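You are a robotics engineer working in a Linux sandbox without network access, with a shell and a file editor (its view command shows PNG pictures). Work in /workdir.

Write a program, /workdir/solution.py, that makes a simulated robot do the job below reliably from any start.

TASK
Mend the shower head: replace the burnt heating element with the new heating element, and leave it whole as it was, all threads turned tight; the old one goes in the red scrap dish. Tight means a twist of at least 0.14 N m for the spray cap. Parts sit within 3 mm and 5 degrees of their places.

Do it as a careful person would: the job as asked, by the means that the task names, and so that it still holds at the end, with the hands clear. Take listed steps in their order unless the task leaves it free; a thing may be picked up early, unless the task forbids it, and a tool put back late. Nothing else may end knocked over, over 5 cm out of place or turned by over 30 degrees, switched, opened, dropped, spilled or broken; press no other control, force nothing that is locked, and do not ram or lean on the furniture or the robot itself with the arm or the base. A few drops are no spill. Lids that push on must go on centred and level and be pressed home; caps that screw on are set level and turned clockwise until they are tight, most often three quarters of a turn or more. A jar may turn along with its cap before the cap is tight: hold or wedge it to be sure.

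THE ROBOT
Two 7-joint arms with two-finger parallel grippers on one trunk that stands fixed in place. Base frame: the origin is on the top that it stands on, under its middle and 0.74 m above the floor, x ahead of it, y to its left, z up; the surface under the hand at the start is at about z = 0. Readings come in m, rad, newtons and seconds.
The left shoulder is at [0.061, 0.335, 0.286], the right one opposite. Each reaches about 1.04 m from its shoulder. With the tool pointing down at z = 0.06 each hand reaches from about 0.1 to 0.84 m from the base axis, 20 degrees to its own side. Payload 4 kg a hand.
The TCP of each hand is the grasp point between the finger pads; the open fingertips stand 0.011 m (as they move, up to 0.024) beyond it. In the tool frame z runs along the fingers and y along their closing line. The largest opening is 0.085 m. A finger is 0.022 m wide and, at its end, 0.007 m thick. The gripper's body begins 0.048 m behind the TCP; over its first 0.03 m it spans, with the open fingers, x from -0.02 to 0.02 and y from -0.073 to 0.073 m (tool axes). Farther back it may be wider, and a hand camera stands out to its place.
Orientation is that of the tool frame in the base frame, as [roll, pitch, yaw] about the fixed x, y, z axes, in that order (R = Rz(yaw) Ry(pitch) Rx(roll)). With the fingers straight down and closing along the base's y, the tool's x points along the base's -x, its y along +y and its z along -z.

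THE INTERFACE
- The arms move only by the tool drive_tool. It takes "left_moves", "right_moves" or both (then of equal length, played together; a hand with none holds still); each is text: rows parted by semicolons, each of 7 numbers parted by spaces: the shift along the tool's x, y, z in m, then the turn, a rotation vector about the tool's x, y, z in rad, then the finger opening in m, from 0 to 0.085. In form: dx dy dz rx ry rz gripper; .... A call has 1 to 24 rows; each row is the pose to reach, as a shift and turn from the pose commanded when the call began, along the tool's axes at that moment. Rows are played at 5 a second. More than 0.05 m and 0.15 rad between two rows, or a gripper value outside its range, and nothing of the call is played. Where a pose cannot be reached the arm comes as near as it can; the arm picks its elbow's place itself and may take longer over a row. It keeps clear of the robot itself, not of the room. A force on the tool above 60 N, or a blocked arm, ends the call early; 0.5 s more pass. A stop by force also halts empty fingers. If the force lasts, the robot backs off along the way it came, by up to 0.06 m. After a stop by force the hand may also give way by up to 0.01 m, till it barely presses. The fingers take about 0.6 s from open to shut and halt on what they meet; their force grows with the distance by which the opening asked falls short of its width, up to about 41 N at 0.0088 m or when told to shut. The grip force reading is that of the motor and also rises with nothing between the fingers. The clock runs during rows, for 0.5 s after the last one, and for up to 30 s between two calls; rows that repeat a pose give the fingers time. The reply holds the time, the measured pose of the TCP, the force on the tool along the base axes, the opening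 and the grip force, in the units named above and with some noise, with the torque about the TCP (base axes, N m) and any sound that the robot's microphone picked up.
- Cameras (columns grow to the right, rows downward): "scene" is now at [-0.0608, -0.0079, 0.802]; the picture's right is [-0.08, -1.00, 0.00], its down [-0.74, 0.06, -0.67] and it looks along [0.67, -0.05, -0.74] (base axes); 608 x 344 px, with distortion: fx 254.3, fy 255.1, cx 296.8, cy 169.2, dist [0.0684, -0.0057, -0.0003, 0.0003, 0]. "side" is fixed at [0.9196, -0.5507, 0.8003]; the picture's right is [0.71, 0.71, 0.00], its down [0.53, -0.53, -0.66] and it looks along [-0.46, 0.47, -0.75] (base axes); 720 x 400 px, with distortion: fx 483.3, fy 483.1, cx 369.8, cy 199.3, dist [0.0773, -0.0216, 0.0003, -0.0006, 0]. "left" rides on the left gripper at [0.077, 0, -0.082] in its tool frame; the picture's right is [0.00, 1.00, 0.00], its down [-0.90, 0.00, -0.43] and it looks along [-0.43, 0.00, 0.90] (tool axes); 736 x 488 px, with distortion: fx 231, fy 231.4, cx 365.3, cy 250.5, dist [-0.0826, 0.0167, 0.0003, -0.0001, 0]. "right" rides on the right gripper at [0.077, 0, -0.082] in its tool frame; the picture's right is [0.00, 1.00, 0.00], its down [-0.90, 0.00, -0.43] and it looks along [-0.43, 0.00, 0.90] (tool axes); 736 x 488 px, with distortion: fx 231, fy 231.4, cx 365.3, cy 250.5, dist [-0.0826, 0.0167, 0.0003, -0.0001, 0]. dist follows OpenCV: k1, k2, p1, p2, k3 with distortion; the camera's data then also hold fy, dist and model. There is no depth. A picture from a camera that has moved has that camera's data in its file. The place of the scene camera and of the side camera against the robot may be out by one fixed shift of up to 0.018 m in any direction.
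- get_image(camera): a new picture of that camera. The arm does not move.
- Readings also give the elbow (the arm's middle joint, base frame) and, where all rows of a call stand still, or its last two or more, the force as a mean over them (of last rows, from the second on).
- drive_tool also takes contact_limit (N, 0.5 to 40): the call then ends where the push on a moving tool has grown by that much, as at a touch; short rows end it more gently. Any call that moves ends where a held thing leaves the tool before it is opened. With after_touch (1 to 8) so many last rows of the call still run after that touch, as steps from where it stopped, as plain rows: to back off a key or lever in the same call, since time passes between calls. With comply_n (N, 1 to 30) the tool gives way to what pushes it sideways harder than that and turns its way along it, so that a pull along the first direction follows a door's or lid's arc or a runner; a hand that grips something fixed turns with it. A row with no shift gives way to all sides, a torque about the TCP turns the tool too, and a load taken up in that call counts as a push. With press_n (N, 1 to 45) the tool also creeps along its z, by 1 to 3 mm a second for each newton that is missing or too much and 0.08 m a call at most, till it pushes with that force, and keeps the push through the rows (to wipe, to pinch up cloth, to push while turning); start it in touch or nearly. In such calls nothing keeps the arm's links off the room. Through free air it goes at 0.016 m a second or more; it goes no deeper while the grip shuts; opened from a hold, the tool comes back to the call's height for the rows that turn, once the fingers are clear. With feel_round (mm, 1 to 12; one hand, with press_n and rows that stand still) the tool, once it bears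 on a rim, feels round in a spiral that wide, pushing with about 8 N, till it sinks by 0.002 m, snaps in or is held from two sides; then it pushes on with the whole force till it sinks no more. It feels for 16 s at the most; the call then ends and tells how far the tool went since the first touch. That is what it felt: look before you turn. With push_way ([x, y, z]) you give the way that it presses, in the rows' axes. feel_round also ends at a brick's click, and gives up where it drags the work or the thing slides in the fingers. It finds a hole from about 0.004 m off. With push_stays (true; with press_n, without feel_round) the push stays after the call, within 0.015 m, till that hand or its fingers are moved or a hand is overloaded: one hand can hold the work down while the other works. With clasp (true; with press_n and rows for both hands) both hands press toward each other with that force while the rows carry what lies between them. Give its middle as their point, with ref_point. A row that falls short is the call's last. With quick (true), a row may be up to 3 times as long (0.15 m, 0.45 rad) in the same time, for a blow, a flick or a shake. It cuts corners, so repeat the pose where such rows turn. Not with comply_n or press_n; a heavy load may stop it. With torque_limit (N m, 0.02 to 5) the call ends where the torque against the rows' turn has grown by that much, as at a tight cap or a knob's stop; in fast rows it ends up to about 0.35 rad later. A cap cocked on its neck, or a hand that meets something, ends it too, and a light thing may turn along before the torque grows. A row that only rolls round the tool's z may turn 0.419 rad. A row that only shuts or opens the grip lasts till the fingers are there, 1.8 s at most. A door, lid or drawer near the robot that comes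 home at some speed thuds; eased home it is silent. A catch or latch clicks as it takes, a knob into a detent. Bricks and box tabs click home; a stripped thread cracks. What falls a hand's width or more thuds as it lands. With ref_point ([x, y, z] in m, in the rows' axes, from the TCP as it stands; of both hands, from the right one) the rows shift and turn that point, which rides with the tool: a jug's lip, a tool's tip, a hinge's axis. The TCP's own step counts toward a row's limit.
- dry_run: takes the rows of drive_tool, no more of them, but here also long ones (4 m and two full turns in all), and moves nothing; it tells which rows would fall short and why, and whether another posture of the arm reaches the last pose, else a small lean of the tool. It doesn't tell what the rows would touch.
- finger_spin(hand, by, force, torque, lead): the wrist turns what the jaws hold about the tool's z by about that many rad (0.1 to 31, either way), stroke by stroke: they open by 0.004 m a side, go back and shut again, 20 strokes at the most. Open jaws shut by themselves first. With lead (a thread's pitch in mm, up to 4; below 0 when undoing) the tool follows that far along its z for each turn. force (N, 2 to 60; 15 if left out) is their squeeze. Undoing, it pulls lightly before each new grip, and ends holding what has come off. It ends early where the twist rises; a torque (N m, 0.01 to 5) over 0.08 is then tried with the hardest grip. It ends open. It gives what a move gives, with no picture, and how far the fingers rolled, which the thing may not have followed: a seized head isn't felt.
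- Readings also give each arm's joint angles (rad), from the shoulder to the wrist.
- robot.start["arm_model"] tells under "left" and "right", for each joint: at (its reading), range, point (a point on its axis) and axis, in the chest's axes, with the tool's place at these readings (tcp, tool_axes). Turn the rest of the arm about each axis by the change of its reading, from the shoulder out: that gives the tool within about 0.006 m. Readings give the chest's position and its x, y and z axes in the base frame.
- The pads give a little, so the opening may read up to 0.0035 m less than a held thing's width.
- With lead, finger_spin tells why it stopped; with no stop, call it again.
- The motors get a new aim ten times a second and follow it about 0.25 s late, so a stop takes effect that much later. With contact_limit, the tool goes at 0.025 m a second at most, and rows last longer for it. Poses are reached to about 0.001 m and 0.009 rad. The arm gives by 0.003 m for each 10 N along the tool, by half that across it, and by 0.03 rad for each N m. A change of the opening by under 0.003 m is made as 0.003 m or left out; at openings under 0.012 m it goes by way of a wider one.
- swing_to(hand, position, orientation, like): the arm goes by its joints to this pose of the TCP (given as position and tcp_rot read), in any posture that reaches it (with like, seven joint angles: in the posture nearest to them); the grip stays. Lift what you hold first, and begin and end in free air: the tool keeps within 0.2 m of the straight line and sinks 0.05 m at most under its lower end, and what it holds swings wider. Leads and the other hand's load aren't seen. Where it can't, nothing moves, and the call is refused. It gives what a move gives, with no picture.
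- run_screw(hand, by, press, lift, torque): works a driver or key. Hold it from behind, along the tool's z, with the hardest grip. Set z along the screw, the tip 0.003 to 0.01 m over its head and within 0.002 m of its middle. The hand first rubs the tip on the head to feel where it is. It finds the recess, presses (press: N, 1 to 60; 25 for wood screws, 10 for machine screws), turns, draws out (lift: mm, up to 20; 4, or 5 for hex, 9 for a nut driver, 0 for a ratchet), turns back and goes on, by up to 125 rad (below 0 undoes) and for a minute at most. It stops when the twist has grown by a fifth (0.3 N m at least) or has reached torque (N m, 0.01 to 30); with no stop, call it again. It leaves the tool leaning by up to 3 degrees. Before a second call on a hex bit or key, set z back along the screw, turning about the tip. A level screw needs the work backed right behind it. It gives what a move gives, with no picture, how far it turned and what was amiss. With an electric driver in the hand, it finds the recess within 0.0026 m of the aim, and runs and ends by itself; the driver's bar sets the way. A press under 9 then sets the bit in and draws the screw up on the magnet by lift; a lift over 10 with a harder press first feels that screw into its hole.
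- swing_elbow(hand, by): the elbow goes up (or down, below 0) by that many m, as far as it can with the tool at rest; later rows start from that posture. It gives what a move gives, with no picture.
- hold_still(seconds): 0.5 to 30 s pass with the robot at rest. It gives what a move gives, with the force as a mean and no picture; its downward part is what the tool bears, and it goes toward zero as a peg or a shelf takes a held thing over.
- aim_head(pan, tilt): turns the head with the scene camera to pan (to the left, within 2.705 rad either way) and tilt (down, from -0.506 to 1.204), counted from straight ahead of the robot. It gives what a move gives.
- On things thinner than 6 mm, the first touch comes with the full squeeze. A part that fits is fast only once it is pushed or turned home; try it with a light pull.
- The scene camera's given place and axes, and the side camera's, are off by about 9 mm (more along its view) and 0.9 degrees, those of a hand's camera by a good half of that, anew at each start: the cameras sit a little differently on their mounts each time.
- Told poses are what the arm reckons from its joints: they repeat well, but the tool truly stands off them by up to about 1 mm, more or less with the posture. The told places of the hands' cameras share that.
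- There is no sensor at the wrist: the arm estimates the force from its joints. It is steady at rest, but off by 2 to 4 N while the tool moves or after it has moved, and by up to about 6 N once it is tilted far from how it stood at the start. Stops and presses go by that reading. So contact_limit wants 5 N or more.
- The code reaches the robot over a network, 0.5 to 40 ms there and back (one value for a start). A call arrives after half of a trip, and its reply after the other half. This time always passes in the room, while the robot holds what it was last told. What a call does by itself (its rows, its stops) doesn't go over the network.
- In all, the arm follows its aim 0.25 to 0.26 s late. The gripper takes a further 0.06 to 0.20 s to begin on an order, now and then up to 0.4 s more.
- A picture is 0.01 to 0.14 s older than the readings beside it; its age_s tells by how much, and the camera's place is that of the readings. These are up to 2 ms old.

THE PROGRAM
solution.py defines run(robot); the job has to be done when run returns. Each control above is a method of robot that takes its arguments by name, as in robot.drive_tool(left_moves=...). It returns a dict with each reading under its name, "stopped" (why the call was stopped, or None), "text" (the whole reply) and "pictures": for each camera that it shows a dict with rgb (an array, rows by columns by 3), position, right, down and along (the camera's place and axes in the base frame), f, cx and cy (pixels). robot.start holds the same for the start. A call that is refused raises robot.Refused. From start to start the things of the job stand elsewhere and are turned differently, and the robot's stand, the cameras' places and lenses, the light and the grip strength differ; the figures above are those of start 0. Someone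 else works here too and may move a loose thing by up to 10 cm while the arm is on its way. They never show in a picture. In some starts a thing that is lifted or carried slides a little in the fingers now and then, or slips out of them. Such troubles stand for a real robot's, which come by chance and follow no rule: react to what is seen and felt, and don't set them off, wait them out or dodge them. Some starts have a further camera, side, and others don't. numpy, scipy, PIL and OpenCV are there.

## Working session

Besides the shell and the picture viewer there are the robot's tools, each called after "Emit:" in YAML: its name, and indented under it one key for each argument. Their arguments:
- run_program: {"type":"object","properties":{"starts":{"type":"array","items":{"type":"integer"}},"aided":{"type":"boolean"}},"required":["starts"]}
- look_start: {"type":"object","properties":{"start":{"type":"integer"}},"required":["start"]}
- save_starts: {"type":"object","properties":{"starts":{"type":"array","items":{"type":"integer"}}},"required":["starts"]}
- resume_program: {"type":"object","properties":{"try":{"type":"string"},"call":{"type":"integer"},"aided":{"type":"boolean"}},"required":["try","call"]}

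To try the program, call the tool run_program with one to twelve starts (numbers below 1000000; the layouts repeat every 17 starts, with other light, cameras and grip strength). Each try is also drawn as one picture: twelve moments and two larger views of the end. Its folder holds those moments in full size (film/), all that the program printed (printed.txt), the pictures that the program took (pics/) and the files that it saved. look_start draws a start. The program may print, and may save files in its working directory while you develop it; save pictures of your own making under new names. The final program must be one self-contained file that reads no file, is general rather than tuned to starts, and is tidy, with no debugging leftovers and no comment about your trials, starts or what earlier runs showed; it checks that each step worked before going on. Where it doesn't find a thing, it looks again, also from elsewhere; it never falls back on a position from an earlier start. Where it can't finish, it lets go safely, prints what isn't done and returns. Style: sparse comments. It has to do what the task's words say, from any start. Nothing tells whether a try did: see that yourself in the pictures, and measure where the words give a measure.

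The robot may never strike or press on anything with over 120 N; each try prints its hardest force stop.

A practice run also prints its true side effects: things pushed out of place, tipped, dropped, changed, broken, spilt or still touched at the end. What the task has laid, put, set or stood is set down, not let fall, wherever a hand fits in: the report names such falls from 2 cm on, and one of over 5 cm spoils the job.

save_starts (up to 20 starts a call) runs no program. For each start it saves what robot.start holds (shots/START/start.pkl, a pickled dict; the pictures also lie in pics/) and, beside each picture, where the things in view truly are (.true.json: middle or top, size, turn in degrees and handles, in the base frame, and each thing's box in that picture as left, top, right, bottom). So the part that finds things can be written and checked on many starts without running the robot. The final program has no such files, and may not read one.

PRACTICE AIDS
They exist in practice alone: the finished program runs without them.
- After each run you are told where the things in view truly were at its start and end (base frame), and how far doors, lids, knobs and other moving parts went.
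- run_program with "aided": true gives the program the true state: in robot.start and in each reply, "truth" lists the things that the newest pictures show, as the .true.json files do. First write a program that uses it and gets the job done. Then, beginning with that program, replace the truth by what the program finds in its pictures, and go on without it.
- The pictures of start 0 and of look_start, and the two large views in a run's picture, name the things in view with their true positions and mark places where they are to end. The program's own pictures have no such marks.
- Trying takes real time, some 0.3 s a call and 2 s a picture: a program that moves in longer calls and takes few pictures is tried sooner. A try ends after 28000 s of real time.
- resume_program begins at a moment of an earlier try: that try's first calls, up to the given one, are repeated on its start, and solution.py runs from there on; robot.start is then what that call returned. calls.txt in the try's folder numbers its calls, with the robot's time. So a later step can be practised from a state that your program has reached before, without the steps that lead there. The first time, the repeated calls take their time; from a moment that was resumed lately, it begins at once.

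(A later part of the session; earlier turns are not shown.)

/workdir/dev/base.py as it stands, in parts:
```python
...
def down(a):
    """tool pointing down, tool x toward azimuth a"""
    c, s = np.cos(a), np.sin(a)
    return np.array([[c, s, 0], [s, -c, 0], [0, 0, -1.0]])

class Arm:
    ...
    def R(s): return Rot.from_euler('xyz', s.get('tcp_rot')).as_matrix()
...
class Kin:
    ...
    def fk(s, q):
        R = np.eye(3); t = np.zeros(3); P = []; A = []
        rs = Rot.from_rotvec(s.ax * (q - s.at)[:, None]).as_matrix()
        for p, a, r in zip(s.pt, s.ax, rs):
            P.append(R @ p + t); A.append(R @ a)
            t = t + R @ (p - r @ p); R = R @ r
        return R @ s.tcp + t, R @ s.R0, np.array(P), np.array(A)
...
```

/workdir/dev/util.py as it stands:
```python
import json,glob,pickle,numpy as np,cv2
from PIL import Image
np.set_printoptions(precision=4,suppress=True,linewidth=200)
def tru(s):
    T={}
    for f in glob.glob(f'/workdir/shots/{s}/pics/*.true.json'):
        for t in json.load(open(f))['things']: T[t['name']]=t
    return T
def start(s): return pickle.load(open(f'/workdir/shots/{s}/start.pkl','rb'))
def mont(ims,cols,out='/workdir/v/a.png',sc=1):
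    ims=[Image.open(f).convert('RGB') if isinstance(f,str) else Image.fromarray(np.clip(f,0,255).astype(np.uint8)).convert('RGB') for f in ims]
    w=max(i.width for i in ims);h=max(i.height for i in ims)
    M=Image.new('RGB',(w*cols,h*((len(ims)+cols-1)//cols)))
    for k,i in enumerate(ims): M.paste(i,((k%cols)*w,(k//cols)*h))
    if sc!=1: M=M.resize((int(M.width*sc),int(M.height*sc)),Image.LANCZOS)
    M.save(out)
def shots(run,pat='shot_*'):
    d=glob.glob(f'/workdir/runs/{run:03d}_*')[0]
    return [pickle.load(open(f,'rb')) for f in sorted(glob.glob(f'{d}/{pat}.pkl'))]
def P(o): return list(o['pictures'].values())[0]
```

Emit:
resume_program:
  try: "019_start16"
  call: 275
  aided: true

```text
start 16: the program ran to its end; ended at 487 s after 61 calls; force stops 0; side effects: shower face is still touched; picture: runs/020_start16/film.png
truly, at the start (base frame, m): shower body middle [0.426, -0.212, 0.033], turned 49.0 degrees; new heating element middle [0.662, -0.285, 0.026], turned -3.0 degrees; spray cap middle [0.441, -0.195, 0.084], turned 49.0 degrees; shower scrap top [0.22, -0.218, 0.004], turned -1.0 degrees; shower leaflet middle [0.468, 0.157, 0.133], turned 4.0 degrees; small green tray middle [0.662, -0.285, 0.006], turned -3.0 degrees; red scrap dish middle [0.22, -0.218, 0.013], turned -1.0 degrees
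truly, at the end (base frame, m): shower body middle [0.426, -0.21, 0.033], turned 24.0 degrees; baffle disc middle [0.447, -0.201, 0.092], turned 25.0 degrees; new heating element middle [0.662, -0.285, 0.026], turned -3.0 degrees; heating chamber middle [0.447, -0.201, 0.065], turned 28.0 degrees; spray cap middle [0.447, -0.201, 0.084], turned 159.0 degrees; shower scrap top [0.22, -0.218, 0.004], turned -1.0 degrees; red scrap dish middle [0.22, -0.218, 0.013], turned -1.0 degrees; small green tray middle [0.662, -0.285, 0.006], turned -3.0 degrees; shower leaflet middle [0.468, 0.157, 0.133], turned 4.0 degrees; kitchen light switch middle [0.519, 0.5, 0.16], slid to -0.0 (shut 0.0, open 0.004)
truly, parts that move: kitchen light switch slides from 0 (shut) to 4 (open) mm: -0 at the start, -0 to -0 on the way, -0 at the end
2 1 [-0.06 -0.07 -0.18 -0.02] [(-18.0, 136.0), (-23.0, 136.0), (-28.0, 136.0), (-33.0, 136.0)] 0.1186
2 -1 [-0.05 -0.09 -0.22 -0.03] [(-28.0, 136.0), (-23.0, 136.0), (-18.0, 136.0), (-13.0, 136.0)] 0.1188
8 -1 [-0.14 -0.09] [(-8.0, 136.0), (-3.0, 136.0)] 0.1188
14 -1 [-0.24 -0.11 -0.12] [(-2.0, 140.0), (-2.0, 146.0), (-2.0, 151.0)] 0.1189
20 1 [ 0.01  0.07  0.16 -0.05  0.14  0.08] [(-2.0, 146.0), (-2.0, 141.0), (-2.0, 136.0), (-2.0, 131.0), (-2.0, 127.0), (-4.0, 124.0)] 0.1177
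2 -1 [ 0.1  -0.27] [(1.0, 123.0), (6.0, 123.0)] 0.1182
8 -1 [-0.21 -0.14] [(11.0, 123.0), (16.0, 123.0)] 0.1181
14 -1 [-0.38 -0.34] [(21.0, 124.0), (26.0, 124.0)] 0.1179
20 -1 [-0.31 -0.25] [(26.0, 129.0), (27.0, 133.0)] 0.1178
30 1 [0.18 0.16 0.3  0.56 0.38 0.38] [(27.0, 129.0), (26.0, 125.0), (24.0, 122.0), (19.0, 122.0), (14.0, 122.0), (9.0, 122.0)] 0.1157
8 -1 [-0.25 -0.2 ] [(13.0, 122.0), (18.0, 122.0)] 0.1161
14 -1 [-0.32 -0.38] [(23.0, 122.0), (28.0, 122.0)] 0.1159
20 -1 [-0.3  -0.26] [(29.0, 126.0), (29.0, 131.0)] 0.116
26 -1 [-0.2  -0.14] [(29.0, 137.0), (29.0, 142.0)] 0.1157
45 1 [0.01 0.07 0.17 0.14 0.53 0.63] [(29.0, 138.0), (29.0, 133.0), (29.0, 127.0), (29.0, 122.0), (25.0, 122.0), (19.0, 123.0)] 0.1155
20 -1 [-0.18 -0.32] [(21.0, 124.0), (23.0, 127.0)] 0.1159
30 -1 [-0.36 -0.18] [(23.0, 133.0), (23.0, 137.0)] 0.1159
45 -1 [-0.04 -0.04 -0.25 -0.12] [(23.0, 143.0), (23.0, 148.0), (23.0, 153.0), (23.0, 158.0)] 0.116
 t 487.0 p [ 0.4475 -0.2008  0.1158] az 2.091 F [-0.5  0.8  2. ] T [-0.04  0.17  0.11] w 0.0432 gf 47.2 j7 1.408 stop stopped in row 15 (right hand): the torque grew by the amount asked; the commanded pose is now the measured one
(24.0, 135.0)
```

```bash
cd /workdir/dev
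cat > t1.py <<'EOF'
from util import *
exec(open('base.py').read())
K=Kin(start(16),'right')
def track(q,p,R,W=np.ones(7),n=40):
    q=np.array(q,float);p0,R0,_,_=K.fk(q);w=Rot.from_matrix(R@R0.T).as_rotvec()
    for k in range(1,n+1):
        pt=p0+(p-p0)*k/n;Rt=Rot.from_rotvec(w*k/n).as_matrix()@R0
        for _ in range(2):
            x,Q,P,A=K.fk(q);e=np.r_[pt-x,Rot.from_matrix(Rt@Q.T).as_rotvec()];J=np.r_[np.cross(A,x-P).T,A.T]
            q+=W*(np.linalg.pinv(J*W)@e)
    return q
q=track([0.082,0.906,0.016,1.18,-0.012,1.056,-0.061],np.array([0.6614,-0.2853,0.0795]),down(1.517));print(q,'\n[-0.096  0.932 -0.351  1.19   0.319  1.063  1.241]')
q=track(q,np.array([0.662,-0.285,0.2]),down(1.517));q=track(q,np.array([0.441,-0.195,0.2]),down(0));print(q,'\n[ 0.279  0.344 -0.079  1.812  0.035  0.984 -0.372]')
q=track(q,np.array([0.299,-0.052,0.19]),down(2.897));print(q,'\n[ 0.241  0.387 -0.806  1.934  0.339  0.948  1.689]')
EOF
python3 t1.py
```

```text
[-0.0922  0.9377 -0.3496  1.1798  0.3192  1.0762  1.2413] 
[-0.096  0.932 -0.351  1.19   0.319  1.063  1.241]
[ 0.2735  0.3461 -0.0847  1.8068  0.0345  0.9901 -0.372 ] 
[ 0.279  0.344 -0.079  1.812  0.035  0.984 -0.372]
[ 0.238   0.4002 -0.8246  1.9211  0.3541  0.9711  1.6699] 
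[ 0.241  0.387 -0.806  1.934  0.339  0.948  1.689]
```

```bash
cd /workdir; ls; ls dev runs; cat dev/base.py; cat dev/util.py
```

```text
dev
pics
runs
shots
solution.py
start0
v
dev:
base.py
e1.py
e10.py
e2.py
e3.py
e4.py
e5.py
e6.py
e7.py
e8.py
e9.py
h7.py
model.py
t1.py
util.py

runs:
002_start16
004_start16
005_start16
006_start16
007_start16
008_start16
009_start16
010_start16
011_start16
012_start16
013_start16
014_start16
015_start16
016_start16
017_start16
018_start16
019_start16
020_start16
import json, pickle
import numpy as np, cv2
from scipy.spatial.transform import Rotation as Rot
np.set_printoptions(precision=4, suppress=True, linewidth=200)

def down(a):
    """tool pointing down, tool x toward azimuth a"""
    c, s = np.cos(a), np.sin(a)
    return np.array([[c, s, 0], [s, -c, 0], [0, 0, -1.0]])

class Arm:
    def __init__(s, robot, side):
        s.r, s.side, s.last = robot, side, robot.start
        s.grip = 0.085
        s.n = 0
    def get(s, k): return np.array(s.last[s.side + '_' + k])
    @property
    def p(s): return s.get('position')
    @property
    def R(s): return Rot.from_euler('xyz', s.get('tcp_rot')).as_matrix()
    @property
    def az(s): return np.arctan2(s.R[1, 0], s.R[0, 0])
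    def call(s, name, **kw):
        o = getattr(s.r, name)(**kw)
        if s.side + '_position' in o: s.last = o
        return o
    def rows(s, rows, **kw):
        t = '; '.join(' '.join('%.5f' % v for v in r) for r in rows)
        return s.call('drive_tool', **{s.side + '_moves': t}, **kw)
    def move(s, p=None, R=None, grip=None, step=0.04, astep=0.14, **kw):
        if grip is not None: s.grip = grip
        p = s.p if p is None else np.array(p, float)
        R = s.R if R is None else R
        while True:
            d = s.R.T @ (p - s.p); w = Rot.from_matrix(s.R.T @ R).as_rotvec()
            n = int(max(1, np.ceil(np.linalg.norm(d) / step), np.ceil(np.linalg.norm(w) / astep)))
            o = s.rows([[*(d * k / n), *(w * k / n), s.grip] for k in range(1, min(n, 24) + 1)], **kw)
            if n <= 24 or o['stopped']: return o
    def show(s, tag=''):
        l = s.last
        print(tag, 't', l['time_s'], 'p', s.p, 'az %.3f' % s.az, 'F', s.get('force'), 'T', s.get('wrist_torque'), 'w', s.get('grip_width'), 'gf', s.get('grasp_force'), 'j7', s.get('joint angles')[6], 'stop', l['stopped'])
    def pic(s, tag='', cam=None):
        o = s.call('get_image', camera=cam or s.side)
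        s.n += 1
        pickle.dump(o, open('shot_%02d_%s.pkl' % (s.n, tag), 'wb'))
        return o
def truth(o, pr=True):
    T = {t['name']: t for t in o.get('truth', [])}
    if pr:
        for n, t in T.items():
            if not any(k in n for k in ('leaflet','scrap','tray','switch')): print('    ', [v for k, v in t.items() if k != 'box'])
    return T

class Kin:
    def __init__(s, start, side):
        m = start['arm_model'][side]
        C = np.array(start['chest axes']).T; o = np.array(start['chest position'])
        s.at = np.array(m['at']); s.lim = np.array(m['range'])
        s.pt = np.array(m['point']) @ C.T + o
        s.ax = np.array(m['axis']) @ C.T; s.ax /= np.linalg.norm(s.ax, axis=1)[:, None]
        s.tcp = C @ m['tcp'] + o; s.R0 = Rot.from_matrix(C @ np.array(m['tool_axes']).T).as_matrix()
        s.sg = np.sign(s.ax[0, 2])
    def fk(s, q):
        R = np.eye(3); t = np.zeros(3); P = []; A = []
        rs = Rot.from_rotvec(s.ax * (q - s.at)[:, None]).as_matrix()
        for p, a, r in zip(s.pt, s.ax, rs):
            P.append(R @ p + t); A.append(R @ a)
            t = t + R @ (p - r @ p); R = R @ r
        return R @ s.tcp + t, R @ s.R0, np.array(P), np.array(A)
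    def ik(s, p, R):
        w = p - 0.31 * R[:, 2] - s.pt[0]; rad = np.arctan2(w[1], w[0])
        az = np.arctan2(R[1, 0], R[0, 0])
        q = np.array([s.sg * rad, 0.6, 0, 1.4, 0, 1.14, s.sg * ((az - rad + np.pi) % (2 * np.pi) - np.pi)])
        for _ in range(60):
            x, Q, P, A = s.fk(q)
            e = np.r_[p - x, 0.3 * Rot.from_matrix(R @ Q.T).as_rotvec()]
            if np.linalg.norm(e) < 1e-4: return q
            J = np.r_[np.cross(A, x - P).T, 0.3 * A.T]; J[:, 2] = 0
            q = q + np.clip(J.T @ np.linalg.solve(J @ J.T + 1e-4 * np.eye(6), e), -.3, .3)
def swing(a, p, R):
    q = Kin(S0[0], a.side).ik(np.array(p), R)
    o = a.call('swing_to', hand=a.side, position=list(map(float, p)), orientation=Rot.from_matrix(R).as_euler('xyz').tolist(), like=q.tolist())
    print('swing', q, a.get('joint angles'))
    return o
S0 = []
def extra(o):
    for l in o['text'].split('\n'):
        if not l.startswith(('left_', 'right_', 'chest', 'head pan', 'time_s')) and 'joints allow' not in l: print('   >', l)
def brief(o, names=None):
    print('      ', '; '.join('%s %s y%s t%s' % (t['name'][:14], t['centre'], t['yaw'], t.get('tilt')) for t in o.get('truth', []) if 'centre' in t and not any(k in t['name'] for k in ('leaflet', 'dish', 'tray', 'switch')) and (names is None or any(k in t['name'] for k in names))))
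def lean(toward, tilt, az):
    """tool with wrist leaning toward azimuth"""
    return Rot.from_rotvec(tilt * np.array([-np.sin(toward), np.cos(toward), 0])).as_matrix() @ down(az)
import json,glob,pickle,numpy as np,cv2
from PIL import Image
np.set_printoptions(precision=4,suppress=True,linewidth=200)
def tru(s):
    T={}
    for f in glob.glob(f'/workdir/shots/{s}/pics/*.true.json'):
        for t in json.load(open(f))['things']: T[t['name']]=t
    return T
def start(s): return pickle.load(open(f'/workdir/shots/{s}/start.pkl','rb'))
def mont(ims,cols,out='/workdir/v/a.png',sc=1):
    ims=[Image.open(f).convert('RGB') if isinstance(f,str) else Image.fromarray(np.clip(f,0,255).astype(np.uint8)).convert('RGB') for f in ims]
    w=max(i.width for i in ims);h=max(i.height for i in ims)
    M=Image.new('RGB',(w*cols,h*((len(ims)+cols-1)//cols)))
    for k,i in enumerate(ims): M.paste(i,((k%cols)*w,(k//cols)*h))
    if sc!=1: M=M.resize((int(M.width*sc),int(M.height*sc)),Image.LANCZOS)
    M.save(out)
def shots(run,pat='shot_*'):
    d=glob.glob(f'/workdir/runs/{run:03d}_*')[0]
    return [pickle.load(open(f,'rb')) for f in sorted(glob.glob(f'{d}/{pat}.pkl'))]
def P(o): return list(o['pictures'].values())[0]
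```

```bash
cd /workdir; cat dev/h7.py; cat dev/t1.py; ls shots/16 shots/16/pics; cat shots/16/pics/*scene*.true.json | head -120
```

```text
def axis(o):
    t = truth(o, False)['shower body']; y = np.radians(t['yaw'])
    return np.array(t['centre'][:2]) + 0.0227 * np.array([np.cos(y), np.sin(y)]), y
def sh(a, tag, N):
    print(tag, a.p, a.get('force'), [l for l in a.last['text'].split('\n') if 'heard' in l]); brief(a.last, N)
from util import *
exec(open('base.py').read())
K=Kin(start(16),'right')
def track(q,p,R,W=np.ones(7),n=40):
    q=np.array(q,float);p0,R0,_,_=K.fk(q);w=Rot.from_matrix(R@R0.T).as_rotvec()
    for k in range(1,n+1):
        pt=p0+(p-p0)*k/n;Rt=Rot.from_rotvec(w*k/n).as_matrix()@R0
        for _ in range(2):
            x,Q,P,A=K.fk(q);e=np.r_[pt-x,Rot.from_matrix(Rt@Q.T).as_rotvec()];J=np.r_[np.cross(A,x-P).T,A.T]
            q+=W*(np.linalg.pinv(J*W)@e)
    return q
q=track([0.082,0.906,0.016,1.18,-0.012,1.056,-0.061],np.array([0.6614,-0.2853,0.0795]),down(1.517));print(q,'\n[-0.096  0.932 -0.351  1.19   0.319  1.063  1.241]')
q=track(q,np.array([0.662,-0.285,0.2]),down(1.517));q=track(q,np.array([0.441,-0.195,0.2]),down(0));print(q,'\n[ 0.279  0.344 -0.079  1.812  0.035  0.984 -0.372]')
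q=track(q,np.array([0.299,-0.052,0.19]),down(2.897));print(q,'\n[ 0.241  0.387 -0.806  1.934  0.339  0.948  1.689]')
shots/16:
pics
start.pkl

shots/16/pics:
000_left.json
000_left.png
000_left.true.json
000_right.json
000_right.png
000_right.true.json
000_scene.json
000_scene.png
000_scene.true.json
000_side.json
000_side.png
000_side.true.json
{"time_s": 0.0, "things": [{"name": "shower body", "centre": [0.426, -0.212, 0.033], "size": [0.205, 0.12, 0.065], "yaw": 49.0, "tilt": 0, "foot_top_z": [0.0, 0.065], "box": [296, 160, 352, 187]}, {"name": "new heating element", "centre": [0.662, -0.285, 0.026], "size": [0.024, 0.016, 0.043], "yaw": -3.0, "tilt": 0, "foot_top_z": [0.004, 0.047], "box": [322, 114, 327, 125]}, {"name": "spray cap", "centre": [0.441, -0.195, 0.084], "size": [0.12, 0.12, 0.056], "yaw": 49.0, "tilt": 0, "foot_top_z": [0.056, 0.112], "box": [300, 143, 336, 177]}, {"name": "shower scrap", "top": [0.22, -0.218, 0.004], "size": [0.084, 0.084], "yaw": -1.0}, {"name": "shower leaflet", "centre": [0.468, 0.157, 0.133], "size": [0.42, 0.193, 0.265], "yaw": 4.0, "tilt": 0, "foot_top_z": [0.0, 0.265], "box": [166, 85, 256, 251]}, {"name": "small green tray", "centre": [0.662, -0.285, 0.006], "size": [0.14, 0.14, 0.012], "yaw": -3.0, "tilt": 0, "foot_top_z": [0.0, 0.012], "box": [305, 108, 345, 138]}, {"name": "red scrap dish", "centre": [0.22, -0.218, 0.013], "size": [0.09, 0.09, 0.025], "yaw": -1.0, "tilt": 0, "foot_top_z": [0.0, 0.025], "box": [325, 209, 361, 243]}]}
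```

```bash
cd /workdir/dev; python3 -c "
from util import *
mont([start(s)['pictures']['scene']['rgb'] for s in (0,1,2,7,10,14,15,16,4)],3)
for s in range(17):
    S=start(s);T=tru(s)
    print(s,S['head pan, tilt'],S['left_position'],S['right_position'],list(S['pictures']))
"
```

```text
0 [-0.079, 0.836] [0.4483, 0.1023, 0.3247] [0.4453, -0.3113, 0.3109] ['scene', 'right', 'left', 'side']
1 [0.267, 1.166] [0.4199, 0.472, 0.2583] [0.375, 0.024, 0.2789] ['scene', 'right', 'left', 'side']
2 [0.145, 0.97] [0.4176, 0.1928, 0.3] [0.4993, -0.3358, 0.3003] ['scene', 'right', 'left', 'side']
3 [0.344, 0.892] [0.4277, 0.1685, 0.3237] [0.4911, -0.2331, 0.2735] ['scene', 'right', 'left', 'side']
4 [-0.325, 0.853] [0.4596, -0.0087, 0.3648] [0.452, -0.3833, 0.3022] ['scene', 'right', 'left', 'side']
5 [0.344, 0.935] [0.4125, 0.2028, 0.2722] [0.4363, -0.1446, 0.2597] ['scene', 'right', 'left', 'side']
6 [0.286, 1.005] [0.4554, 0.0628, 0.365] [0.4939, -0.3154, 0.3089] ['scene', 'right', 'left', 'side']
7 [0.379, 1.086] [0.4863, 0.5746, 0.2701] [0.3762, 0.0139, 0.3365] ['scene', 'right', 'left', 'side']
8 [-0.328, 0.801] [0.4571, 0.0494, 0.3654] [0.441, -0.3829, 0.327] ['scene', 'right', 'left', 'side']
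9 [-0.131, 0.895] [0.4554, 0.0624, 0.3646] [0.4062, -0.3617, 0.3288] ['scene', 'right', 'left', 'side']
10 [-0.824, 1.044] [0.4548, -0.0682, 0.3651] [0.4094, -0.6315, 0.2775] ['scene', 'right', 'left', 'side']
11 [-0.126, 0.728] [0.4569, 0.0553, 0.365] [0.4271, -0.3362, 0.276] ['scene', 'right', 'left', 'side']
12 [-0.234, 0.768] [0.5416, 0.0457, 0.3066] [0.4099, -0.3575, 0.3127] ['scene', 'right', 'left', 'side']
13 [-0.141, 0.976] [0.4138, 0.2004, 0.2926] [0.4989, -0.3352, 0.2444] ['scene', 'right', 'left', 'side']
14 [0.002, 0.962] [0.4141, 0.1996, 0.3376] [0.499, -0.3351, 0.2443] ['scene', 'right', 'left', 'side']
15 [0.808, 1.086] [0.4057, 0.4778, 0.2954] [0.3747, 0.0348, 0.3411] ['scene', 'right', 'left', 'side']
16 [-0.213, 0.956] [0.4584, -0.0433, 0.3645] [0.4639, -0.4639, 0.2864] ['scene', 'right', 'left', 'side']
```

View /workdir/v/a.png

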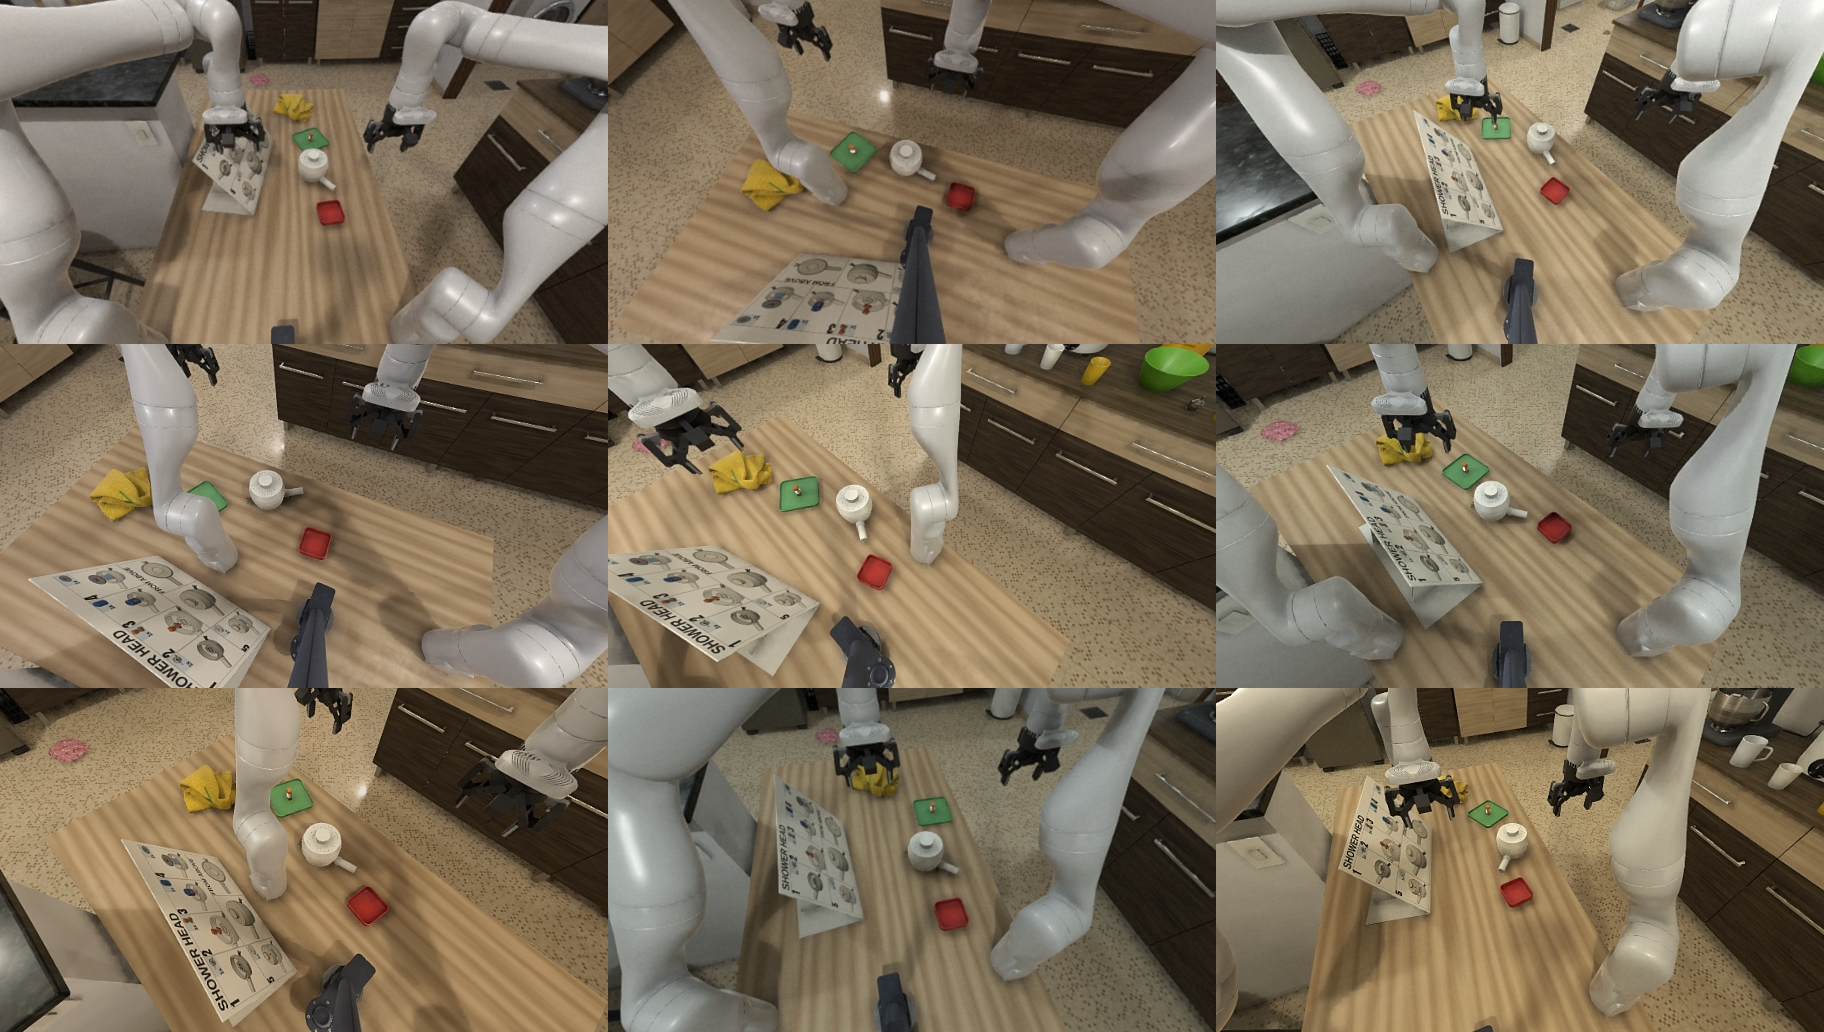

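```bash
cd /workdir/dev; ls ../runs/00{4,9}_*/shot* ../runs/01{0,2,3,4}_*/shot* | xargs -n1 | sed 's/.*runs.//' | tr '\n' ' '; python3 -c "
from util import *
ims=[P(o)['rgb'] for r in (4,9,10,14) for o in shots(r)]
print(len(ims))
mont(ims,5,sc=0.5)
"
```

```text
004_start16/shot_01_elem.pkl 004_start16/shot_02_elem.pkl 004_start16/shot_03_elem.pkl 004_start16/shot_04_cap.pkl 004_start16/shot_05_cap.pkl 004_start16/shot_06_g.pkl 004_start16/shot_07_g.pkl 004_start16/shot_08_g.pkl 004_start16/shot_09_cap.pkl 009_start16/shot_01_up.pkl 009_start16/shot_02_a.pkl 009_start16/shot_03_parked.pkl 009_start16/shot_04_in.pkl 009_start16/shot_05_in.pkl 010_start16/shot_01_g.pkl 010_start16/shot_02_held.pkl 010_start16/shot_03_p.pkl 010_start16/shot_04_in.pkl 010_start16/shot_05_in.pkl 010_start16/shot_06_l.pkl 012_start16/shot_01_h.pkl 012_start16/shot_02_s.pkl 012_start16/shot_03_l.pkl 012_start16/shot_04_s.pkl 013_start16/shot_01_l.pkl 013_start16/shot_02_s.pkl 013_start16/shot_03_l.pkl 014_start16/shot_01_p.pkl 014_start16/shot_02_e.pkl 014_start16/shot_03_e.pkl 014_start16/shot_04_e.pkl 014_start16/shot_05_e.pkl 014_start16/shot_06_l.pkl 26
```

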